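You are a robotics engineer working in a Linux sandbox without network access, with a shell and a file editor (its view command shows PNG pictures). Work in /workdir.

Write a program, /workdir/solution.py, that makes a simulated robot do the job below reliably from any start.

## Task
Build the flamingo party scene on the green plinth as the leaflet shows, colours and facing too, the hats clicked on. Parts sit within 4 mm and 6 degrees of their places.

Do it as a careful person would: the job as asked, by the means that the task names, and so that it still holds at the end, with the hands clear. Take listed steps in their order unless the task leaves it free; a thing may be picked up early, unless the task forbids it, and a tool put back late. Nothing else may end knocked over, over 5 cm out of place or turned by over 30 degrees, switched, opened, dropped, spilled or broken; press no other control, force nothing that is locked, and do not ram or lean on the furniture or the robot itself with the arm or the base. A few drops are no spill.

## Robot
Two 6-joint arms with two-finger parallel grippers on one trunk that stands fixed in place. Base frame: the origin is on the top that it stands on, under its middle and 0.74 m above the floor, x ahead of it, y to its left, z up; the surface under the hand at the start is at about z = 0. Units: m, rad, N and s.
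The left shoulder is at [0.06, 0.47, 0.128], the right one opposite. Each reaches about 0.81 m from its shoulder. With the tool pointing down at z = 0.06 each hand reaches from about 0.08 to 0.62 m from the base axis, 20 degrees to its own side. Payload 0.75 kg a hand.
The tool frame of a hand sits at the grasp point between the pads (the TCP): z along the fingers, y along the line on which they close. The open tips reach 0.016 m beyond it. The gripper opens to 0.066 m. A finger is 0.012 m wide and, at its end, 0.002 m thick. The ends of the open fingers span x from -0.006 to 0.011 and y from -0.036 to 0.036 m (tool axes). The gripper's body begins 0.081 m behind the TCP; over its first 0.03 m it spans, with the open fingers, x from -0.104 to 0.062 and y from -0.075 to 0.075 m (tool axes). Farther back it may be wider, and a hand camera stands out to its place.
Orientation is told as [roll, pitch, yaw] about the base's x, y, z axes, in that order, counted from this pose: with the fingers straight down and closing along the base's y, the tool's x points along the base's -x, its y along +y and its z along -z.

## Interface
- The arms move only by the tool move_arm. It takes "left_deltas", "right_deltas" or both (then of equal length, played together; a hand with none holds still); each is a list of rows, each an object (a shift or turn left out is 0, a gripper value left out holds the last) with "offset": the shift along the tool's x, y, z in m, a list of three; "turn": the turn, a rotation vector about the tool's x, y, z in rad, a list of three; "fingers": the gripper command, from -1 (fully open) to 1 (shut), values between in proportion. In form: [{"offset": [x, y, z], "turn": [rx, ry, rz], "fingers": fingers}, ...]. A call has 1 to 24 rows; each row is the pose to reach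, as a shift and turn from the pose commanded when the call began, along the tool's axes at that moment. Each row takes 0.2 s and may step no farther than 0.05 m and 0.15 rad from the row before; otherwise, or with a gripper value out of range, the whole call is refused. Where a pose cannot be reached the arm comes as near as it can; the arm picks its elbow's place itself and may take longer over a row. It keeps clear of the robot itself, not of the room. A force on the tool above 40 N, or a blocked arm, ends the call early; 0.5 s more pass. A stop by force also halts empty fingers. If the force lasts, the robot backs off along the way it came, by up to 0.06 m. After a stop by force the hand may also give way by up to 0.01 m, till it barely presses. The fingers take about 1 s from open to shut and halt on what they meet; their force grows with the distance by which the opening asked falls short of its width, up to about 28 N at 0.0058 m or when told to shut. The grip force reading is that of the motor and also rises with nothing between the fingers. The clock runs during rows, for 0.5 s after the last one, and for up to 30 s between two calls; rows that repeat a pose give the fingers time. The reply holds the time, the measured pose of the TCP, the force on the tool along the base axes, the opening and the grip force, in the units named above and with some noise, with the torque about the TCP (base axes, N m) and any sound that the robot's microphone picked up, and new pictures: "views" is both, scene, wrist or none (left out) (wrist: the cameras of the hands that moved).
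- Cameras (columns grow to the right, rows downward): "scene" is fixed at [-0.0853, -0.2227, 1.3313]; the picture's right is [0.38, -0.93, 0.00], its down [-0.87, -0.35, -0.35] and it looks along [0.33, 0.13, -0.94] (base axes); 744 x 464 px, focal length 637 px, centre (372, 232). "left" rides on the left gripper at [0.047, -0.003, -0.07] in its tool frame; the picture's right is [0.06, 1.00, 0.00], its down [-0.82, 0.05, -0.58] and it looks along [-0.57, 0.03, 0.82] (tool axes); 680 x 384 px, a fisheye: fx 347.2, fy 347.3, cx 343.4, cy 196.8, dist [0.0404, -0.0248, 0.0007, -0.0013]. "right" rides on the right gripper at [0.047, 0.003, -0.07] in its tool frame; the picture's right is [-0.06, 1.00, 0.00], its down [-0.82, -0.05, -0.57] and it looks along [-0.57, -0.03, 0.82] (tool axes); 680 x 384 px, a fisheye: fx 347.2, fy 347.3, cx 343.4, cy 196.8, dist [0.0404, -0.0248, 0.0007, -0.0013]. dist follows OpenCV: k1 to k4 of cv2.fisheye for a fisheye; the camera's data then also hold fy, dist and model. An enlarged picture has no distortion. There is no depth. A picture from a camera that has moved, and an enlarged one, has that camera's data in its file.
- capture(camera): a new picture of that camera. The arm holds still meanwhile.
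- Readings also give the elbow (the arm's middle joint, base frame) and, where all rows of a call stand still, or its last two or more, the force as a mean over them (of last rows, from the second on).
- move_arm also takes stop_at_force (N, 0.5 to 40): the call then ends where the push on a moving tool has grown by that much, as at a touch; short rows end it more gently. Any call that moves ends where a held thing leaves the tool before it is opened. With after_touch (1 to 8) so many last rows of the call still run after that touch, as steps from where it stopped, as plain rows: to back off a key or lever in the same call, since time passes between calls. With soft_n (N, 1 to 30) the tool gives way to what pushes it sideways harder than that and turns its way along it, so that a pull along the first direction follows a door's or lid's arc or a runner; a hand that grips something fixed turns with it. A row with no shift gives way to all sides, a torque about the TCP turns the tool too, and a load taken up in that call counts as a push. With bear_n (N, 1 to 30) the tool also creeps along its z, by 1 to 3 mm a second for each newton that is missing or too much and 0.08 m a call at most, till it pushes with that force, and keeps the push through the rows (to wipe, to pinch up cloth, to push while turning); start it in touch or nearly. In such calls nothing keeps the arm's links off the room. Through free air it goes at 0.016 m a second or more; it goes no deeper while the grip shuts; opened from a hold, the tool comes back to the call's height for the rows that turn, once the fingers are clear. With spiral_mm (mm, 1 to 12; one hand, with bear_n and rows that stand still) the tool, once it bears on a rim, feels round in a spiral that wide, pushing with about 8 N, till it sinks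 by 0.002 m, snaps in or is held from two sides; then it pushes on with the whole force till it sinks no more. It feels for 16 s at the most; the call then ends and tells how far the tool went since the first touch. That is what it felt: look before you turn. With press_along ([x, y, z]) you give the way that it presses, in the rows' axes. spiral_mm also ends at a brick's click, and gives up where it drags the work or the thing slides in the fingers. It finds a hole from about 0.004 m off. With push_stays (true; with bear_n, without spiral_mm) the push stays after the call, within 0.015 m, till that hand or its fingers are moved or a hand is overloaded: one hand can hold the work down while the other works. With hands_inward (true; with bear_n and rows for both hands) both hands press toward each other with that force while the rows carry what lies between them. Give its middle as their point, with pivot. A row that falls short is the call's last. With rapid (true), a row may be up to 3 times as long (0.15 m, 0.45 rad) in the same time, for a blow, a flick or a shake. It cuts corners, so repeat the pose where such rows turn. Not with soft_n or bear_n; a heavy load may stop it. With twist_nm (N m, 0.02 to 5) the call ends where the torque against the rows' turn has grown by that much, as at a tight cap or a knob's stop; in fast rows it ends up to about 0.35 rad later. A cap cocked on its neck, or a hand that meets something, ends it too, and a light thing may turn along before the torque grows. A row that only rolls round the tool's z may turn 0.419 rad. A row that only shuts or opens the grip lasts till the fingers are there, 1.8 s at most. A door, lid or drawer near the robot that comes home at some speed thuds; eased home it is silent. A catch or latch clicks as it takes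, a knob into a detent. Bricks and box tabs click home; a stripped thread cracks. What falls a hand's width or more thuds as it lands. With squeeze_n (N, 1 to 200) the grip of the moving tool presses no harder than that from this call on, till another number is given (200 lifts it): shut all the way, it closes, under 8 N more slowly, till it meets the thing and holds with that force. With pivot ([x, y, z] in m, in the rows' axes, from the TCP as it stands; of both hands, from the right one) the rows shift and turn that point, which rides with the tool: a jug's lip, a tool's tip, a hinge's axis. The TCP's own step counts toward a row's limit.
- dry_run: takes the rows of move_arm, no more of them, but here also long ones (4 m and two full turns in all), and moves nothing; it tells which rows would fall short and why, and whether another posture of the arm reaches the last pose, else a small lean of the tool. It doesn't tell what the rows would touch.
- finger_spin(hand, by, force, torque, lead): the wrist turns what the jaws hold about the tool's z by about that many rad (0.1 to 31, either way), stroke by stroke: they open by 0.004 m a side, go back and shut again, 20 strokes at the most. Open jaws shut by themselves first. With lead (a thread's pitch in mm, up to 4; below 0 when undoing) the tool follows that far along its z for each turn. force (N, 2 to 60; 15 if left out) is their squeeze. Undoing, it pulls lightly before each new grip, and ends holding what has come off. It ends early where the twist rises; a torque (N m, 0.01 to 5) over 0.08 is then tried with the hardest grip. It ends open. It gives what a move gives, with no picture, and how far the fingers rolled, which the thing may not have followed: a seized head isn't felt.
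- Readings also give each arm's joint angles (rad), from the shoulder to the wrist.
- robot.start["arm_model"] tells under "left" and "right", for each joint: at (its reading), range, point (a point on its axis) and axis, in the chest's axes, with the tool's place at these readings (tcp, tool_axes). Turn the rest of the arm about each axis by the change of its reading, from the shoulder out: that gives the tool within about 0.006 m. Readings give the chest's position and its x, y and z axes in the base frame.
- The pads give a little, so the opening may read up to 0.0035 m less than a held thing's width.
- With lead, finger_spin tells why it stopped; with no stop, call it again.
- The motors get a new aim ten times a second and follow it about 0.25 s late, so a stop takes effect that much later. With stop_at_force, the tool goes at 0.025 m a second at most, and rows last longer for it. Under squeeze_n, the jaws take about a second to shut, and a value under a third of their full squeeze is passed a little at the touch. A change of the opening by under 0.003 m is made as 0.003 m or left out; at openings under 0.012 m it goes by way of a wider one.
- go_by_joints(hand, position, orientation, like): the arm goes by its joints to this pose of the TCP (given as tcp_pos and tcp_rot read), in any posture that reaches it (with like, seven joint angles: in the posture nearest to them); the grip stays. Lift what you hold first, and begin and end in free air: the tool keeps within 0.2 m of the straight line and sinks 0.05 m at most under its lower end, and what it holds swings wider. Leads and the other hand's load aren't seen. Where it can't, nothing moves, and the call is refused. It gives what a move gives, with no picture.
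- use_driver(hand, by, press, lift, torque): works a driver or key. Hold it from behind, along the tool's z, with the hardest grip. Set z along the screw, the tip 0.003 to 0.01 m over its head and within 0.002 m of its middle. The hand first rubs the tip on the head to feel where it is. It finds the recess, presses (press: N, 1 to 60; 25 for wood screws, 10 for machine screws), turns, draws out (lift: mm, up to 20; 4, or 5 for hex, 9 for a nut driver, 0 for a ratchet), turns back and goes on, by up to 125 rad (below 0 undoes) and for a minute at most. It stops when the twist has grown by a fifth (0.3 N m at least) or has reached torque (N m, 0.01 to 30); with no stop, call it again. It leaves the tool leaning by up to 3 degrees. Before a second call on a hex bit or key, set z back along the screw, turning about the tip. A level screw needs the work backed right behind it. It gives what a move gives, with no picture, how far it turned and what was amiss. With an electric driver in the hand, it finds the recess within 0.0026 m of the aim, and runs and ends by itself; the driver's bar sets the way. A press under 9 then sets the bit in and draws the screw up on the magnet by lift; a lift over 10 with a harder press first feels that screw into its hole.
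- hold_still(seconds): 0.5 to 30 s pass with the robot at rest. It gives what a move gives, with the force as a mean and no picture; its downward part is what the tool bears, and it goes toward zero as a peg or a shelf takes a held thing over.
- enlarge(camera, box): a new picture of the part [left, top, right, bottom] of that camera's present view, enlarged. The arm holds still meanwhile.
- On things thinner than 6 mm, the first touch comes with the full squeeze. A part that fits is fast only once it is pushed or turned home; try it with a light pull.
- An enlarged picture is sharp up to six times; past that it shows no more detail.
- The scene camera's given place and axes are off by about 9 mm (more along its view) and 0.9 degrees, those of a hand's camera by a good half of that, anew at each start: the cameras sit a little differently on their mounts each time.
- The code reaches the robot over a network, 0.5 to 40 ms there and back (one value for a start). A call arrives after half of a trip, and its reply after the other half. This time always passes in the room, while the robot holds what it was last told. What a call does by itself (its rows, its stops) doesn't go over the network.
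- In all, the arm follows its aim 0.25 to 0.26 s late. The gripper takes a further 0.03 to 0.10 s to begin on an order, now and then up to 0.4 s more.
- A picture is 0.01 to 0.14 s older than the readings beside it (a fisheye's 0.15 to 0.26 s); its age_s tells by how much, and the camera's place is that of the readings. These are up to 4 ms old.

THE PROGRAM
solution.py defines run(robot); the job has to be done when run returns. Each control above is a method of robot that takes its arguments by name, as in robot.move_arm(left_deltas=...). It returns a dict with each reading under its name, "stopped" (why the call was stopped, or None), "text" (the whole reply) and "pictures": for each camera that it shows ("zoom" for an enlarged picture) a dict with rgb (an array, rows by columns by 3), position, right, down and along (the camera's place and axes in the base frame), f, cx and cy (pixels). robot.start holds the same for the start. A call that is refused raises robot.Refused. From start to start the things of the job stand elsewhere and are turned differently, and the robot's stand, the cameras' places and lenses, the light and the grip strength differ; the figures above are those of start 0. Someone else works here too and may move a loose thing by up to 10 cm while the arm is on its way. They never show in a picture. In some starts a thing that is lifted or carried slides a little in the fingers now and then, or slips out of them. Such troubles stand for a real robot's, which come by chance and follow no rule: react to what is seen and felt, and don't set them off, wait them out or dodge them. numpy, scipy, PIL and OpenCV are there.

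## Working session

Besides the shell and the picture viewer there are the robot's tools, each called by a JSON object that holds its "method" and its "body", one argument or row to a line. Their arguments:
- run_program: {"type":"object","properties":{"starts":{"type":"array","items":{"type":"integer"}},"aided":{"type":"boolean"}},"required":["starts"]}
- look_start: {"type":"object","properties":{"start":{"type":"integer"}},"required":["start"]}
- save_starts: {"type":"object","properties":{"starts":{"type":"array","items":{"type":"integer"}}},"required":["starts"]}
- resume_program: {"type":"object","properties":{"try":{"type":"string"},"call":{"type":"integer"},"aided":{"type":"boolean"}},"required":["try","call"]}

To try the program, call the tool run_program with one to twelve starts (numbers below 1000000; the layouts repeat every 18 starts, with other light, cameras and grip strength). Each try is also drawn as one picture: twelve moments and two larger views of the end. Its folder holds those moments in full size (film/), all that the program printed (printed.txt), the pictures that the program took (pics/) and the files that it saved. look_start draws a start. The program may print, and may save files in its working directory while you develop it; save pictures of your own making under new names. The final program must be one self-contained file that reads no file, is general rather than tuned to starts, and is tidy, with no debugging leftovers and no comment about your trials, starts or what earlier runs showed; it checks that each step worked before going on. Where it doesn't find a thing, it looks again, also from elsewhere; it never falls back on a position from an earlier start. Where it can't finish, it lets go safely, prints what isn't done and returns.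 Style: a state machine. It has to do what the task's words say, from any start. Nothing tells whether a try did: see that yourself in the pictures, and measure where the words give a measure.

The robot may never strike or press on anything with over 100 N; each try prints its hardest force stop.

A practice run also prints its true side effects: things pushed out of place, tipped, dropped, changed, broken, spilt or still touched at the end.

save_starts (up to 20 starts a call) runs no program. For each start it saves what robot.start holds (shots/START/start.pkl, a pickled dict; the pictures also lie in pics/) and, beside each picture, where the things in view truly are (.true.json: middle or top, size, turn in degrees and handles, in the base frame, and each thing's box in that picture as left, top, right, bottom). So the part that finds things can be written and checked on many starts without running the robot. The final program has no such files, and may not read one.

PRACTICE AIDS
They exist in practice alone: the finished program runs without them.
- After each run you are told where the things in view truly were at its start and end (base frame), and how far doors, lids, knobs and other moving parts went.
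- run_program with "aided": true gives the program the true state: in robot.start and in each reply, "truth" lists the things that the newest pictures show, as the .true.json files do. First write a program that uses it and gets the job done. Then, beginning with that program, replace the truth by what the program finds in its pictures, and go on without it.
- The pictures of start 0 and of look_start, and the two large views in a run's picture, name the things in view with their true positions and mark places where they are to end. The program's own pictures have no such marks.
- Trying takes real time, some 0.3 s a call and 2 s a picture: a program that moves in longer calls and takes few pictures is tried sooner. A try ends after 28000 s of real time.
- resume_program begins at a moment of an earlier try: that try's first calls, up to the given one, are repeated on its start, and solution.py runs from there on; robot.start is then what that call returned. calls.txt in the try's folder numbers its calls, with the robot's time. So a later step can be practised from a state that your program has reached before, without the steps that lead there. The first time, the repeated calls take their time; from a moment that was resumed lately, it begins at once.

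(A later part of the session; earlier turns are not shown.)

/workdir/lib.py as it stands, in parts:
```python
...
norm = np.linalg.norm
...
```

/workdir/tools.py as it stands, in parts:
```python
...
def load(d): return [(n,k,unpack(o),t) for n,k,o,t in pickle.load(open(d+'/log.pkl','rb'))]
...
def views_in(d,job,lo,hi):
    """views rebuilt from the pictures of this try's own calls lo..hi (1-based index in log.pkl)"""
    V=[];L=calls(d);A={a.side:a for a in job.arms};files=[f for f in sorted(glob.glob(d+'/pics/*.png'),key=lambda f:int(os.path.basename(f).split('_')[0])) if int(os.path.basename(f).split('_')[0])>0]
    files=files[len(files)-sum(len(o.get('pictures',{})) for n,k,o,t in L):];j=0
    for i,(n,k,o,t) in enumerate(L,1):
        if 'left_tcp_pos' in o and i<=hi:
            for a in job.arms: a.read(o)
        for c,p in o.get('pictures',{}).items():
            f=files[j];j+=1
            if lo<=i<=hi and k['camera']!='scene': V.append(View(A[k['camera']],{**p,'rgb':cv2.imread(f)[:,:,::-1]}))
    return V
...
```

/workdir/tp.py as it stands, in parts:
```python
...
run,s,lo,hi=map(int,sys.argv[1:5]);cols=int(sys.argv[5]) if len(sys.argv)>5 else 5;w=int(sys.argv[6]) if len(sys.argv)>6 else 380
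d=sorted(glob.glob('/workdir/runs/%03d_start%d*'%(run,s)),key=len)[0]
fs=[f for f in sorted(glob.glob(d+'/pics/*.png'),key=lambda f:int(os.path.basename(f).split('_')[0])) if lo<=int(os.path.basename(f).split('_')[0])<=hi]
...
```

View /workdir/viz/fin_0.png

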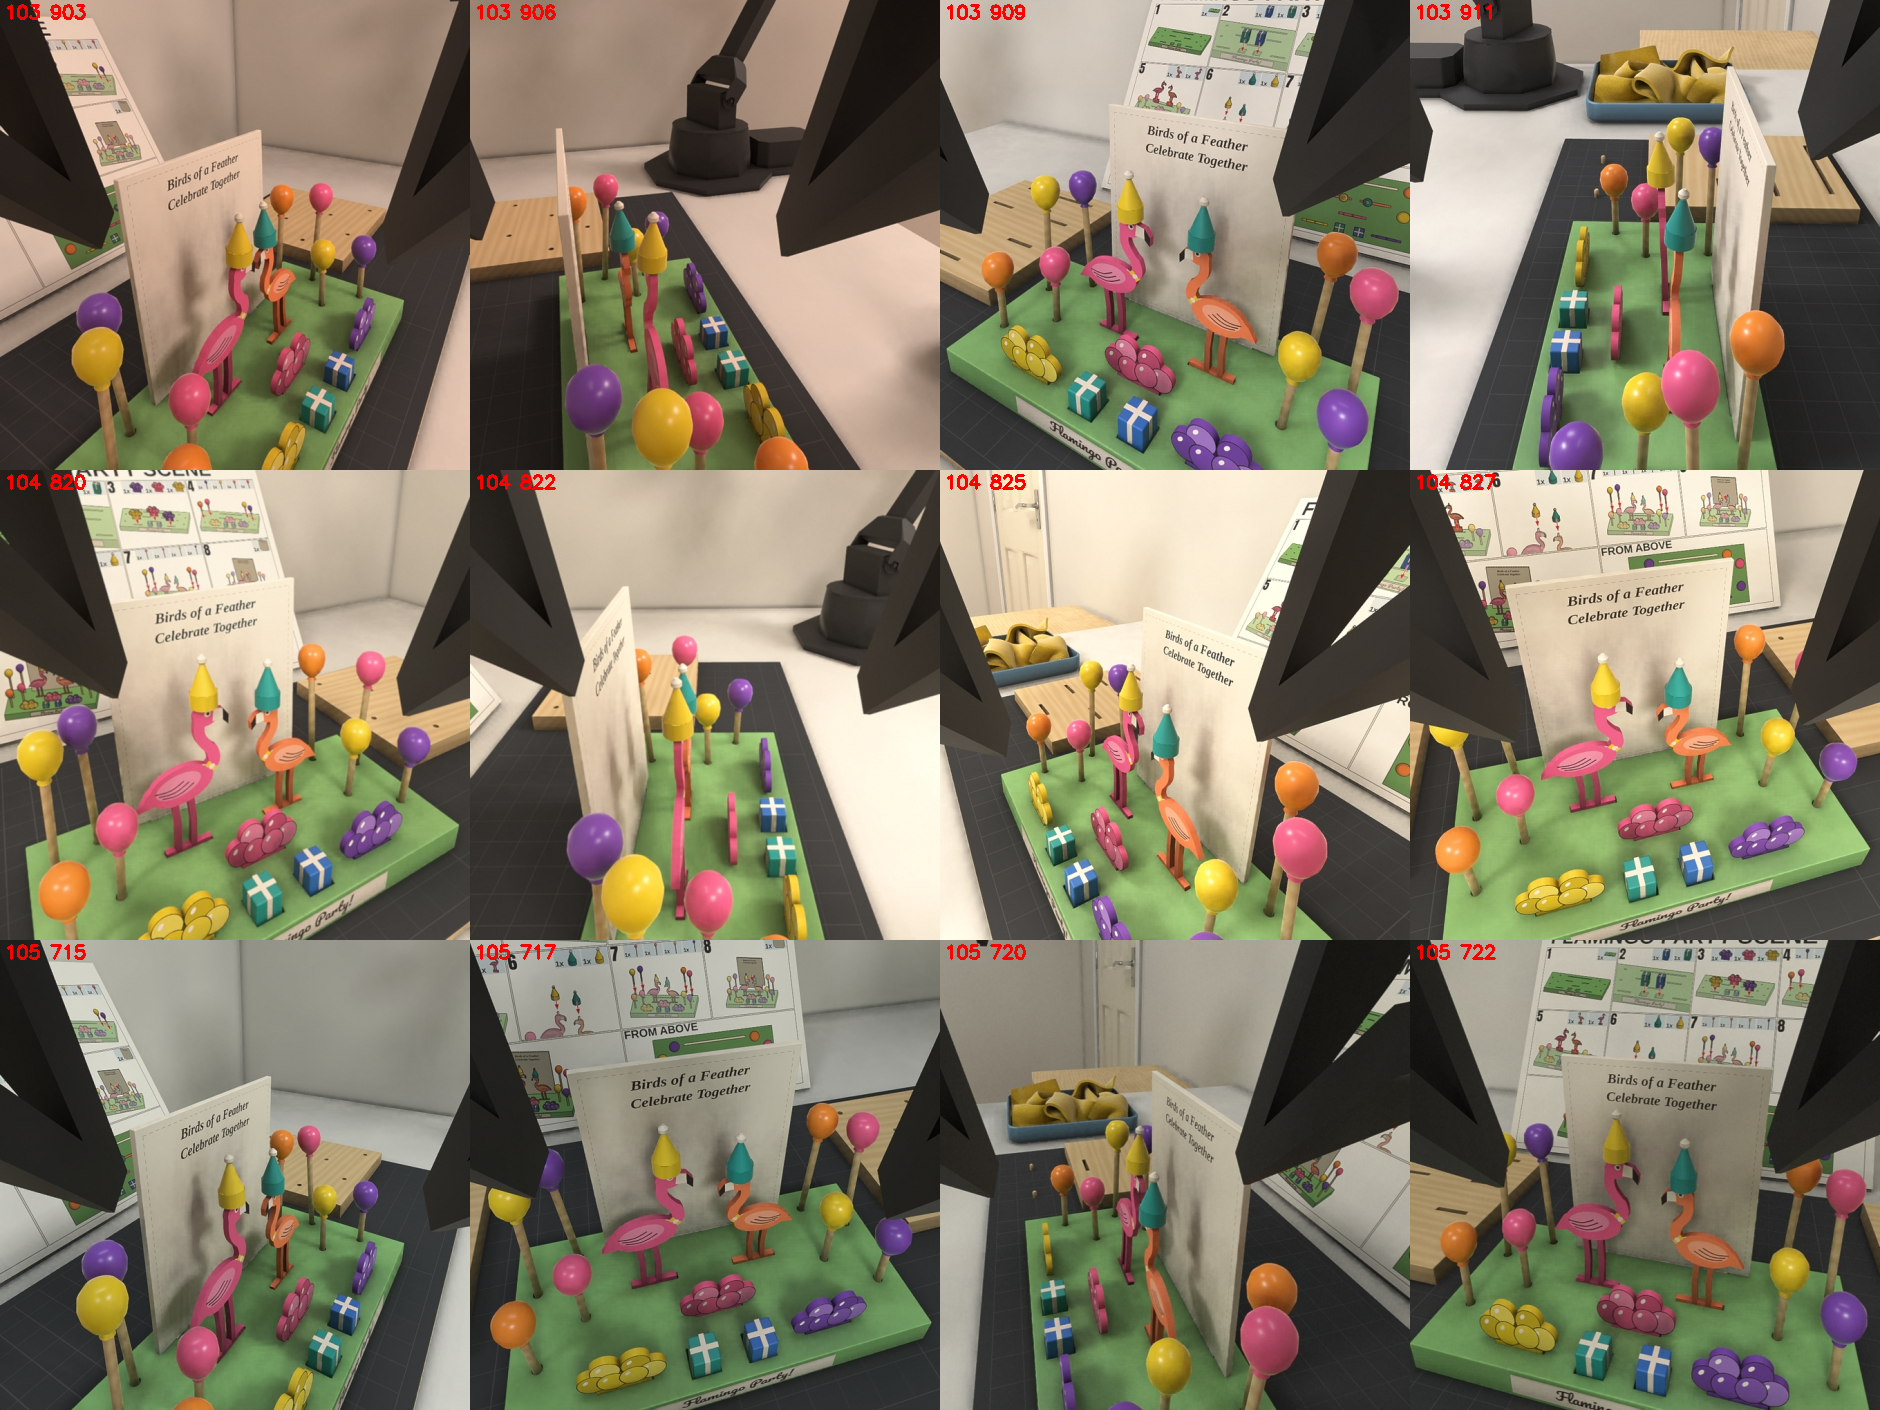

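View /workdir/viz/fin_1.png

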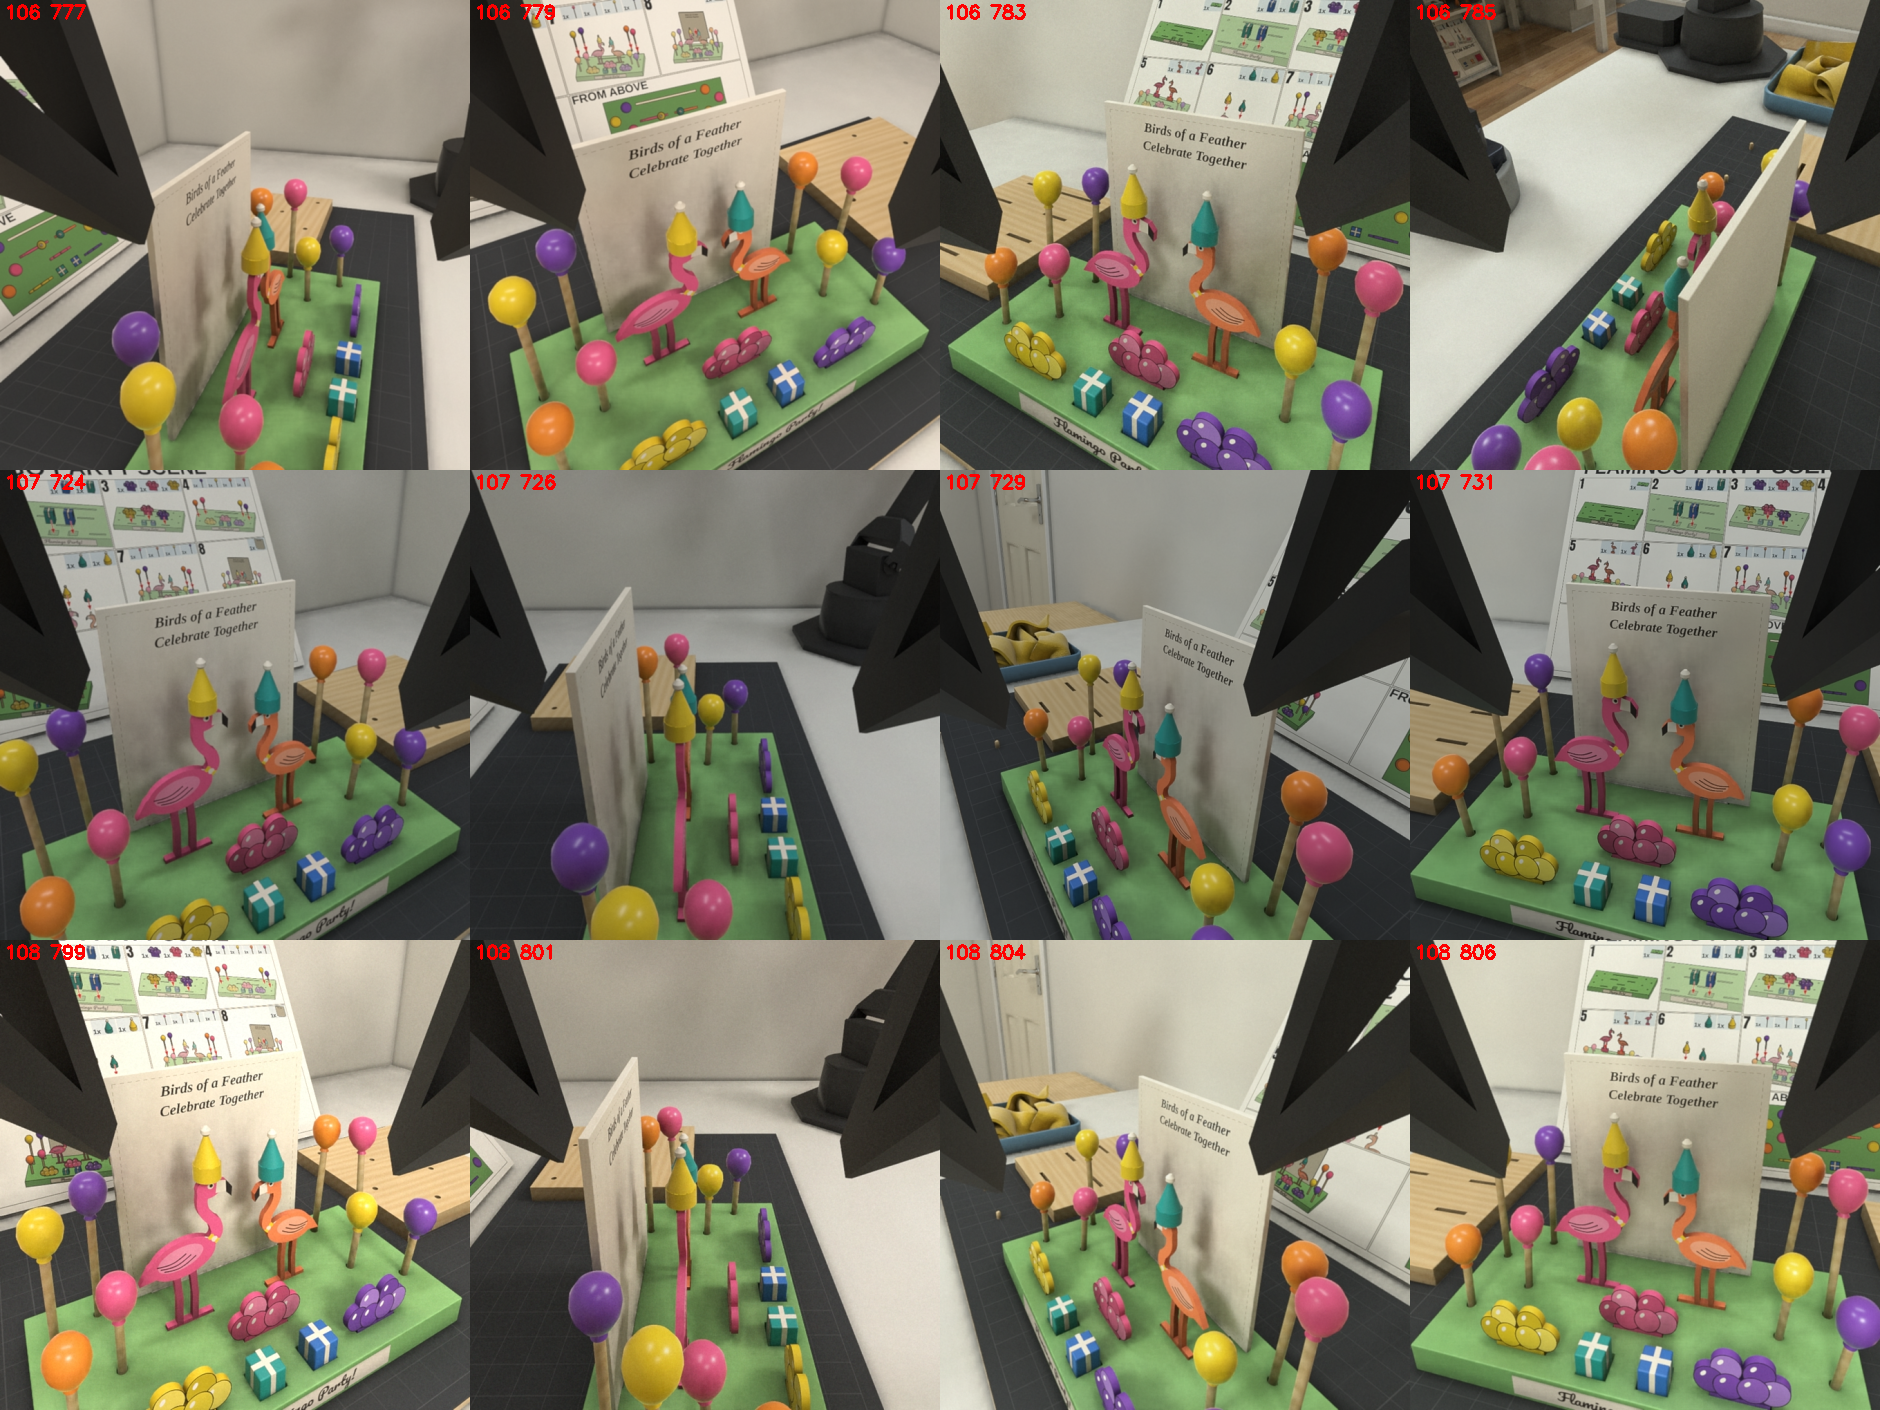

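View /workdir/viz/fin_2.png

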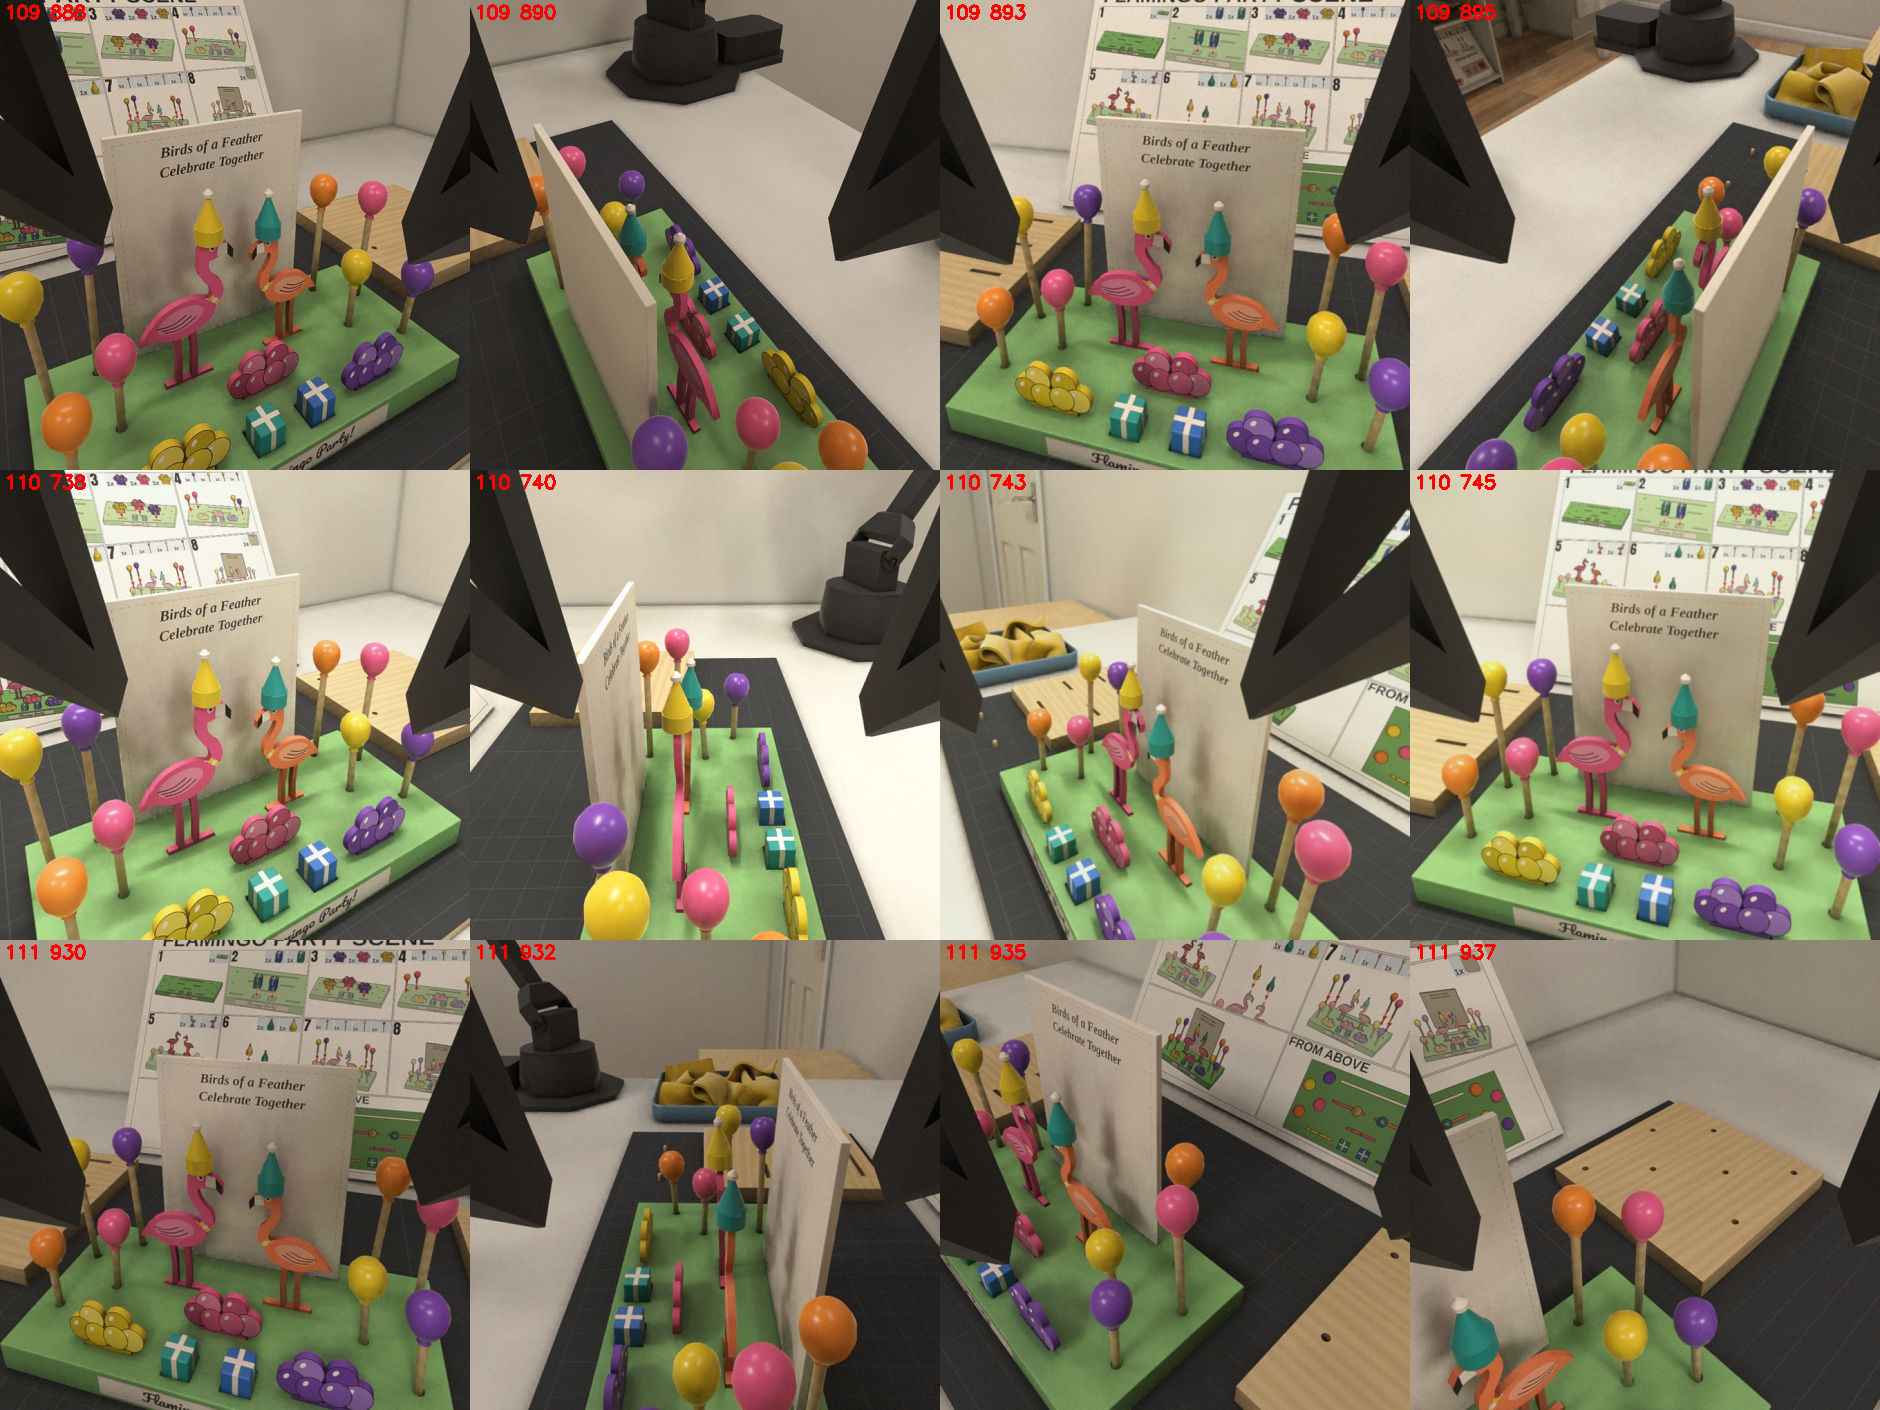

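View /workdir/viz/fin_3.png

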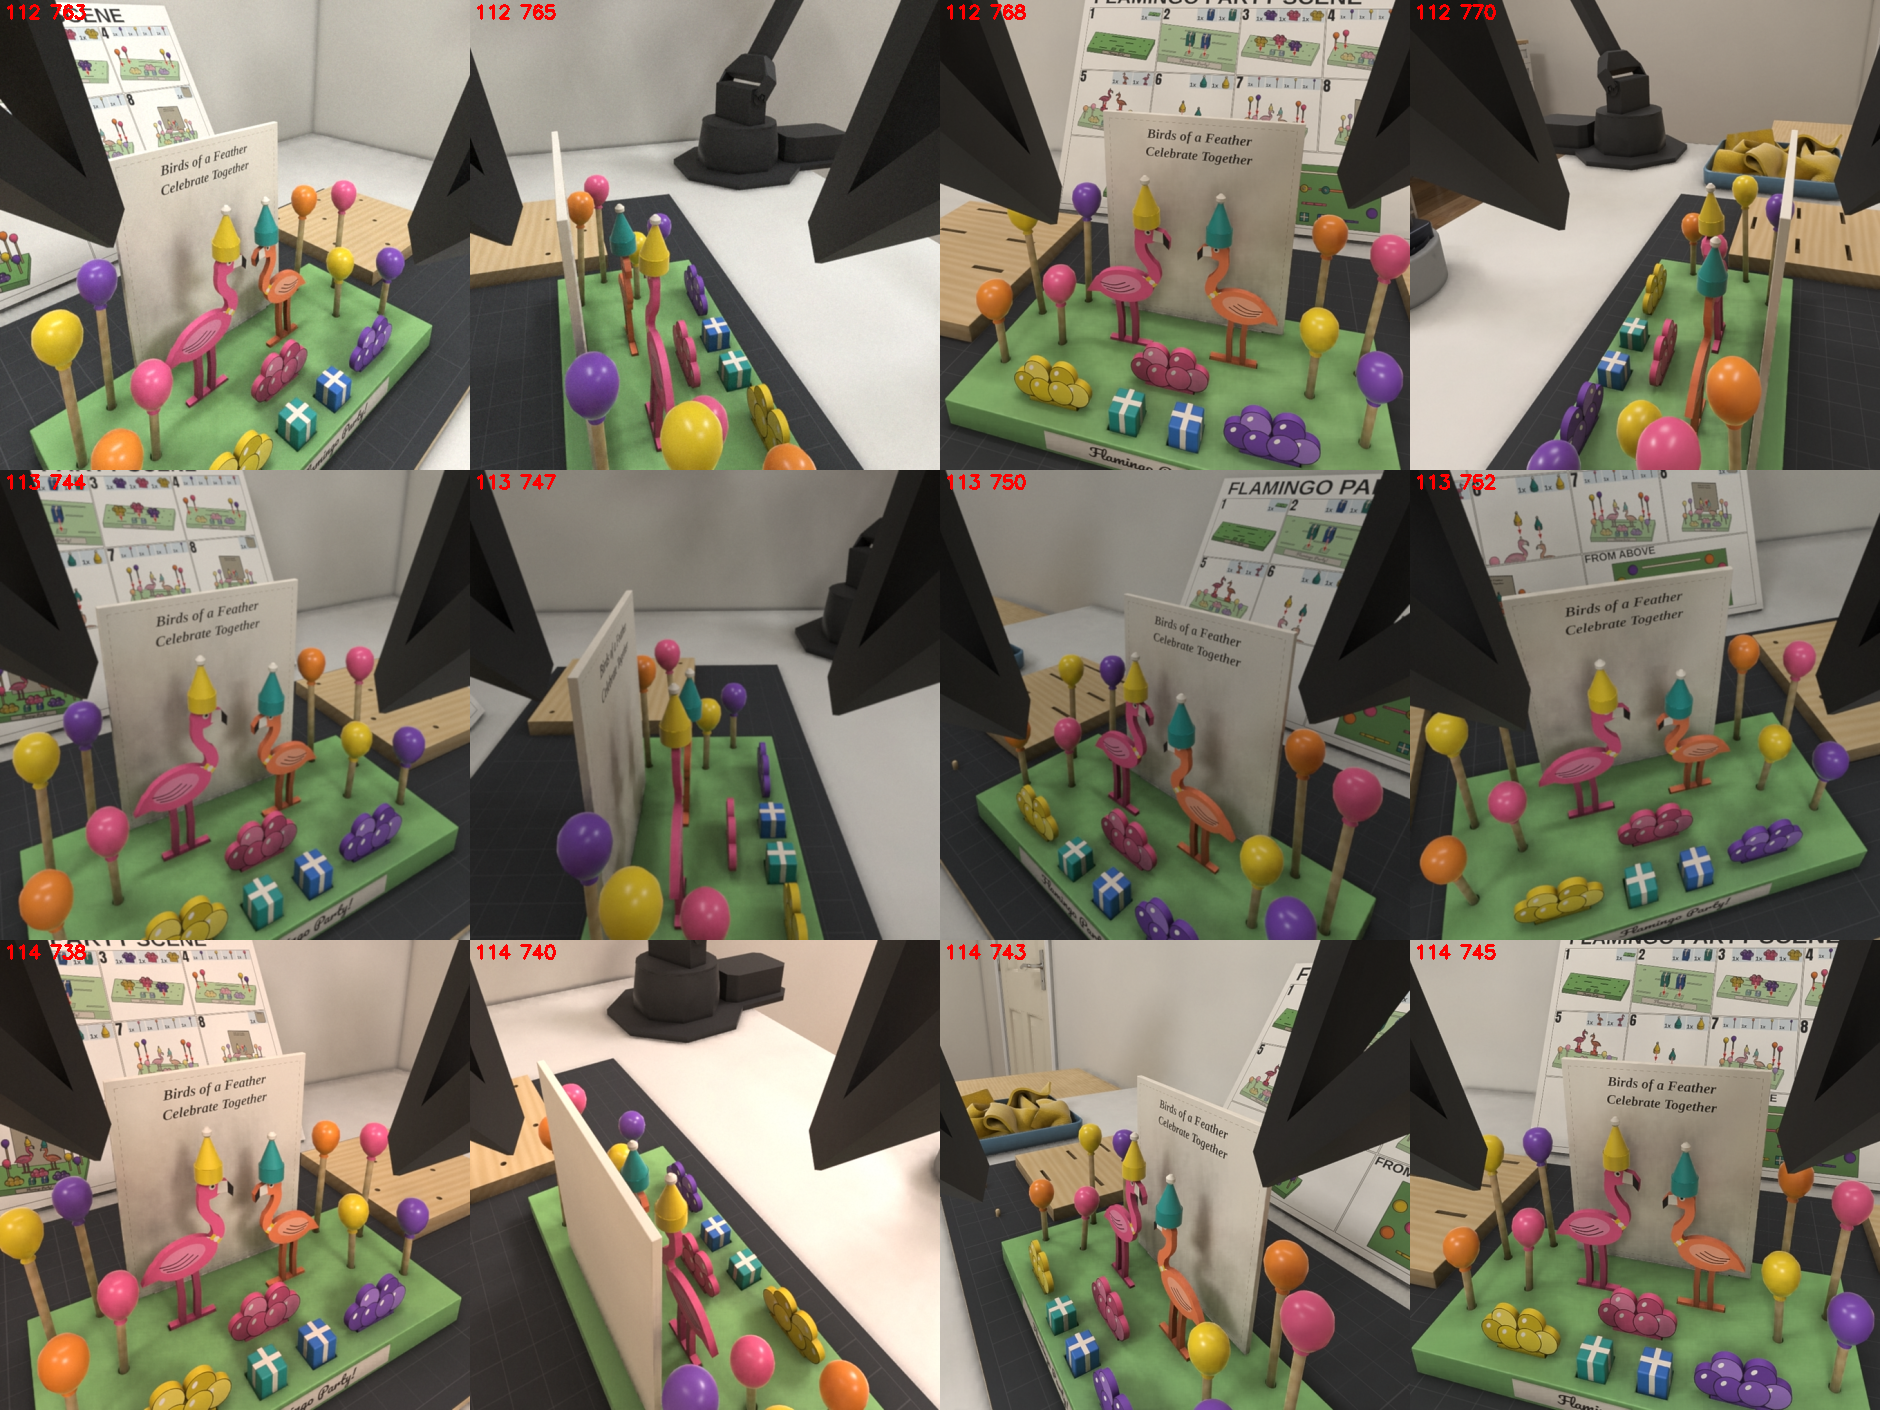

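```bash
cd /workdir && cat > meas.py <<'EOF'
import numpy as np
from scipy.optimize import least_squares
# end truth of run 039: order pinkF, orangeF, bunchY, bunchP, bunchV, backdrop, tallV, tallY, shortP, shortO, tallO, tallP, shortY, shortV, presT, presB
D={103:[267,-22,270,-93,212,5,239,-58,209,-119,304,-59,302,28,281,50,256,22,233,51,298,-147,273,-171,254,-142,228,-168,211,-40,210,-74],
104:[321,-10,320,-80,263,16,291,-45,262,-107,357,-46,351,39,332,63,306,34,282,63,355,-131,326,-158,306,-129,280,-156,263,-28,263,-62],
105:[326,-8,324,-78,266,18,294,-44,266,-106,355,-44,356,43,335,65,308,37,286,66,356,-132,337,-156,311,-127,285,-153,266,-28,265,-62],
106:[269,-10,274,-80,214,16,241,-46,213,-108,303,-46,305,36,282,63,257,34,234,62,301,-131,278,-159,257,-128,233,-156,214,-29,214,-63],
107:[322,-9,322,-79,264,18,292,-45,264,-106,357,-45,355,42,334,69,308,37,283,67,354,-133,332,-160,306,-129,284,-155,264,-28,264,-62],
108:[322,-9,322,-80,264,17,292,-45,264,-107,356,-45,354,37,330,64,310,35,285,63,354,-134,335,-157,306,-129,282,-157,264,-28,264,-63],
109:[321,-8,323,-78,265,18,293,-45,265,-106,355,-44,357,38,331,70,309,36,284,64,356,-132,330,-157,309,-128,283,-156,264,-28,265,-62],
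110:[323,-9,321,-79,265,18,293,-45,265,-106,357,-45,352,40,336,69,309,37,285,65,354,-133,332,-160,310,-129,283,-156,264,-28,265,-62],
111:[320,-10,322,-80,265,16,292,-45,264,-107,358,-46,354,41,330,68,309,35,283,63,353,-134,329,-158,306,-126,285,-154,264,-29,263,-63],
112:[320,-9,324,-79,265,18,292,-45,264,-106,359,-45,356,37,330,67,309,36,285,65,351,-130,332,-159,308,-127,282,-154,264,-28,264,-62],
113:[324,-9,322,-79,266,17,294,-45,266,-107,358,-45,356,38,334,64,310,37,285,67,356,-127,337,-157,309,-128,286,-155,265,-28,266,-62],
114:[323,-10,323,-79,266,17,293,-45,265,-107,356,-45,355,42,334,69,311,35,285,64,352,-130,331,-158,309,-126,285,-155,265,-29,266,-62]}
N='pinkF orangeF bunchY bunchP bunchV backdrop tallV tallY shortP shortO tallO tallP shortY shortV presT presB'.split()
S=np.array([[12,36],[12,-34],[-46,62],[-18,0],[-46,-62],[46,0],[44,85],[22,112],[-2,82],[-26,110],[44,-85],[22,-112],[-2,-82],[-26,-110],[-46,17],[-46,-17]],float)
ref=[2,3,4,14,15]
print('    ',' '.join('%11s'%n for n in N))
for s,v in D.items():
    P=np.array(v,float).reshape(-1,2)
    def loc(x):
        c,sn=np.cos(x[2]),np.sin(x[2]);return (P-x[:2])@np.array([[c,-sn],[sn,c]])-S
    def res(x):
        e=loc(x);return np.r_[e[ref].ravel(),e[[0,1,5],1],.25*e[6:14].ravel()]
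    x=least_squares(res,[300,-45,0]).x;e=loc(x)
    print(s,' '.join('%5.1f,%5.1f'%tuple(a) for a in e),'max %.1f'%np.linalg.norm(e,axis=1).max(),N[np.linalg.norm(e,axis=1).argmax()])
EOF
python3 meas.py; for s in $(seq 103 114); do echo -n "$s snaps: "; grep -c -i "snap" runs/039_start$s/calls.txt; done; head -5 runs/039_start103/calls.txt
```

```text
           pinkF     orangeF      bunchY      bunchP      bunchV    backdrop       tallV       tallY      shortP      shortO       tallO       tallP      shortY      shortV       presT       presB
103  -2.4,  0.5   2.3, -0.4  -0.1,  0.1   0.5, -0.2  -0.0,  0.1   1.5,  0.4  -0.7,  2.3  -0.2, -3.2  -0.5, -1.8  -0.2, -1.4  -0.4, -2.7  -2.8, -0.3   1.5, -1.8   0.2, -0.4   0.0,  0.1  -0.1,  0.1 max 3.2 tallY
104  -0.0, -0.2  -0.4, -0.2  -0.2, -0.7   0.3,  0.6  -0.2,  0.3   2.3,  0.1  -2.5,  0.1   0.3, -3.1  -1.4, -2.3  -1.7, -1.5   3.0,  0.1  -3.7, -0.1   0.0, -1.3  -1.7, -0.5   0.1,  0.3   0.4,  0.3 max 3.7 tallP
105   2.2,  0.2   0.1,  0.2   0.3,  0.3   0.2,  0.3   0.0,  0.3  -2.8,  0.1   0.4,  2.1   1.4, -2.8  -1.6, -0.8   0.4,  0.3  -0.1, -2.9   2.9,  0.2   1.0, -0.8  -1.1,  1.3   0.2, -0.7  -0.9, -0.7 max 3.2 tallY
106  -2.8,  0.2   2.7,  0.3   0.1, -0.1  -0.5,  0.1  -0.1, -0.1  -2.5,  0.4   1.0, -2.5  -0.2, -2.7  -1.0, -1.8  -0.2, -2.0  -2.0,  0.4  -2.8, -0.7  -0.0,  0.2   0.1,  0.0   0.4, -0.1   0.6, -0.1 max 2.9 tallP
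107  -0.1, -0.1   0.1, -0.1  -0.3,  0.7   0.0, -0.2   0.3,  0.7   1.0,  0.0   0.6,  2.0   1.5,  1.9  -0.3, -0.2  -1.5,  1.7   0.4, -3.0   0.5, -3.1  -1.7, -2.2   0.5, -0.3  -0.1, -0.3   0.1, -0.3 max 3.1 tallP
108  -0.1,  0.4   0.1, -0.6  -0.1,  0.3  -0.0,  0.4   0.1,  0.3  -0.0,  0.5  -0.1, -2.5  -2.2, -2.6   1.9, -1.6   0.8, -1.6   0.1, -3.5   3.2,  0.4  -1.9, -1.6  -1.8, -1.7  -0.0,  0.3   0.0, -0.7 max 3.5 tallO
109  -1.7,  0.4   0.2,  0.4   0.4,  0.5   0.2, -0.5   0.1,  0.5  -1.8,  0.3   2.4, -2.7  -1.6,  2.4   0.4, -1.6  -0.6, -1.5   1.1, -2.7  -3.0, -0.6   0.1, -1.6  -2.0, -1.5  -0.7, -0.5   0.2, -0.5 max 3.6 tallV
110   0.1, -0.1  -1.7, -0.1  -0.0,  0.7   0.2, -0.2   0.4,  0.7   0.2,  0.0  -3.1,  0.0   2.8,  2.0  -0.1, -0.1  -0.2, -0.2  -0.5, -3.0  -0.4, -3.0   1.5, -2.1  -1.4, -1.2  -0.8, -0.3   0.3, -0.3 max 3.4 tallY
111  -2.1, -0.1   0.3, -0.1   0.7, -0.4   0.1,  0.7   0.4,  0.6   2.1,  0.1  -0.4,  2.1  -2.5,  1.9   0.6, -1.2  -1.5, -1.3  -0.4, -2.9  -2.3, -0.1  -1.5,  1.8   1.7,  1.7  -0.0, -0.4  -0.8, -0.4 max 3.2 tallY
112  -2.4, -0.0   2.1,  0.0   0.4,  0.6  -0.1, -0.2   0.3,  0.6   2.9,  0.3   1.2, -2.7  -3.0,  0.1   0.2, -1.1  -0.0, -0.3  -2.5,  0.2   0.7, -1.9   0.5, -0.1  -1.3,  0.7  -0.3, -0.4  -0.0, -0.4 max 3.0 tallY
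113   0.2, -0.0  -1.9, -0.0   0.3,  0.1   0.2,  0.0   0.1,  0.1   0.2, -0.1   0.3, -2.1   0.3, -3.0   0.3, -0.0  -0.7,  2.0   0.0,  2.9   3.0, -0.1  -1.0, -1.0   0.0,  0.0  -0.8,  0.1   0.1,  0.1 max 3.1 tallY
114  -0.5, -0.7  -0.2,  0.3   0.4,  0.1  -0.3,  0.2  -0.1,  0.1  -1.3,  0.4  -0.6,  2.4   0.3,  2.4   1.4, -1.7  -0.7, -0.8  -3.0,  0.4  -1.9, -0.6  -0.1,  1.3   0.0,  0.2  -0.4, -0.9   0.7,  0.1 max 3.1 tallO
103 snaps: 0
104 snaps: 0
105 snaps: 0
106 snaps: 0
107 snaps: 0
108 snaps: 0
109 snaps: 0
110 snaps: 0
111 snaps: 0
112 snaps: 0
113 snaps: 0
114 snaps: 0
1 0.8 s go_by_joints
2 3.1 s move_arm
3 3.8 s go_by_joints
4 5.9 s move_arm
5 9.1 s move_arm
```

```bash
cd /workdir; grep -n "clicked" solution.py; for s in $(seq 103 114); do echo "$s $(ls runs/039_start$s/pics/*_zoom.png | wc -l) zooms, $(ls runs/039_start$s/pics/*_left.png runs/039_start$s/pics/*_right.png | wc -l) plain"; done
cat > tz.py <<'EOF'
"""tz.py RUN START [cols] [w]: all pictures after the survey, small -> viz/z_START.png"""
import sys,glob,os,cv2,numpy as np,json
run,s=map(int,sys.argv[1:3]);cols=int(sys.argv[3]) if len(sys.argv)>3 else 14;w=int(sys.argv[4]) if len(sys.argv)>4 else 140
d='/workdir/runs/%03d_start%d'%(run,s)
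fs=sorted(glob.glob(d+'/pics/*.png'),key=lambda f:int(os.path.basename(f).split('_')[0]))
fs=fs[[i for i,f in enumerate(fs) if 'zoom' in f][0]:]
ims=[]
for f in fs:
    im=cv2.imread(f);j=json.load(open(f[:-4]+'.json'))
    if j['down'][2]>0: im=im[::-1,::-1]
    k=w/max(im.shape[:2]);im=cv2.resize(im,None,fx=k,fy=k,interpolation=cv2.INTER_AREA)[:w,:w]
    im=np.ascontiguousarray(np.pad(im,((0,w-im.shape[0]),(0,w-im.shape[1]),(0,0))));cv2.putText(im,os.path.basename(f).split('_')[0],(2,12),0,.45,(0,0,255),1);ims.append(im)
while len(ims)%cols: ims.append(ims[0]*0)
cv2.imwrite('/workdir/viz/z_%d.png'%s,np.vstack([np.hstack(ims[i:i+cols]) for i in range(0,len(ims),cols)]))
EOF
for s in $(seq 103 114); do python3 tz.py 39 $s; done
```

```text
939:    clicked: bool = False
1300:        """The same, and that a hat has clicked on and a top-heavy part doesn't lean too far."""
1303:        return self.in_seat(part, T) and not leans and (part.clicked or part.bearer is None)
2216:        self.part.clicked = self.landing.click_home()
2218:        if not self.part.clicked:
103 148 zooms, 42 plain
104 121 zooms, 34 plain
105 117 zooms, 34 plain
106 120 zooms, 34 plain
107 119 zooms, 34 plain
108 124 zooms, 34 plain
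109 130 zooms, 34 plain
110 114 zooms, 36 plain
111 143 zooms, 38 plain
112 127 zooms, 34 plain
113 120 zooms, 34 plain
114 115 zooms, 36 plain
```

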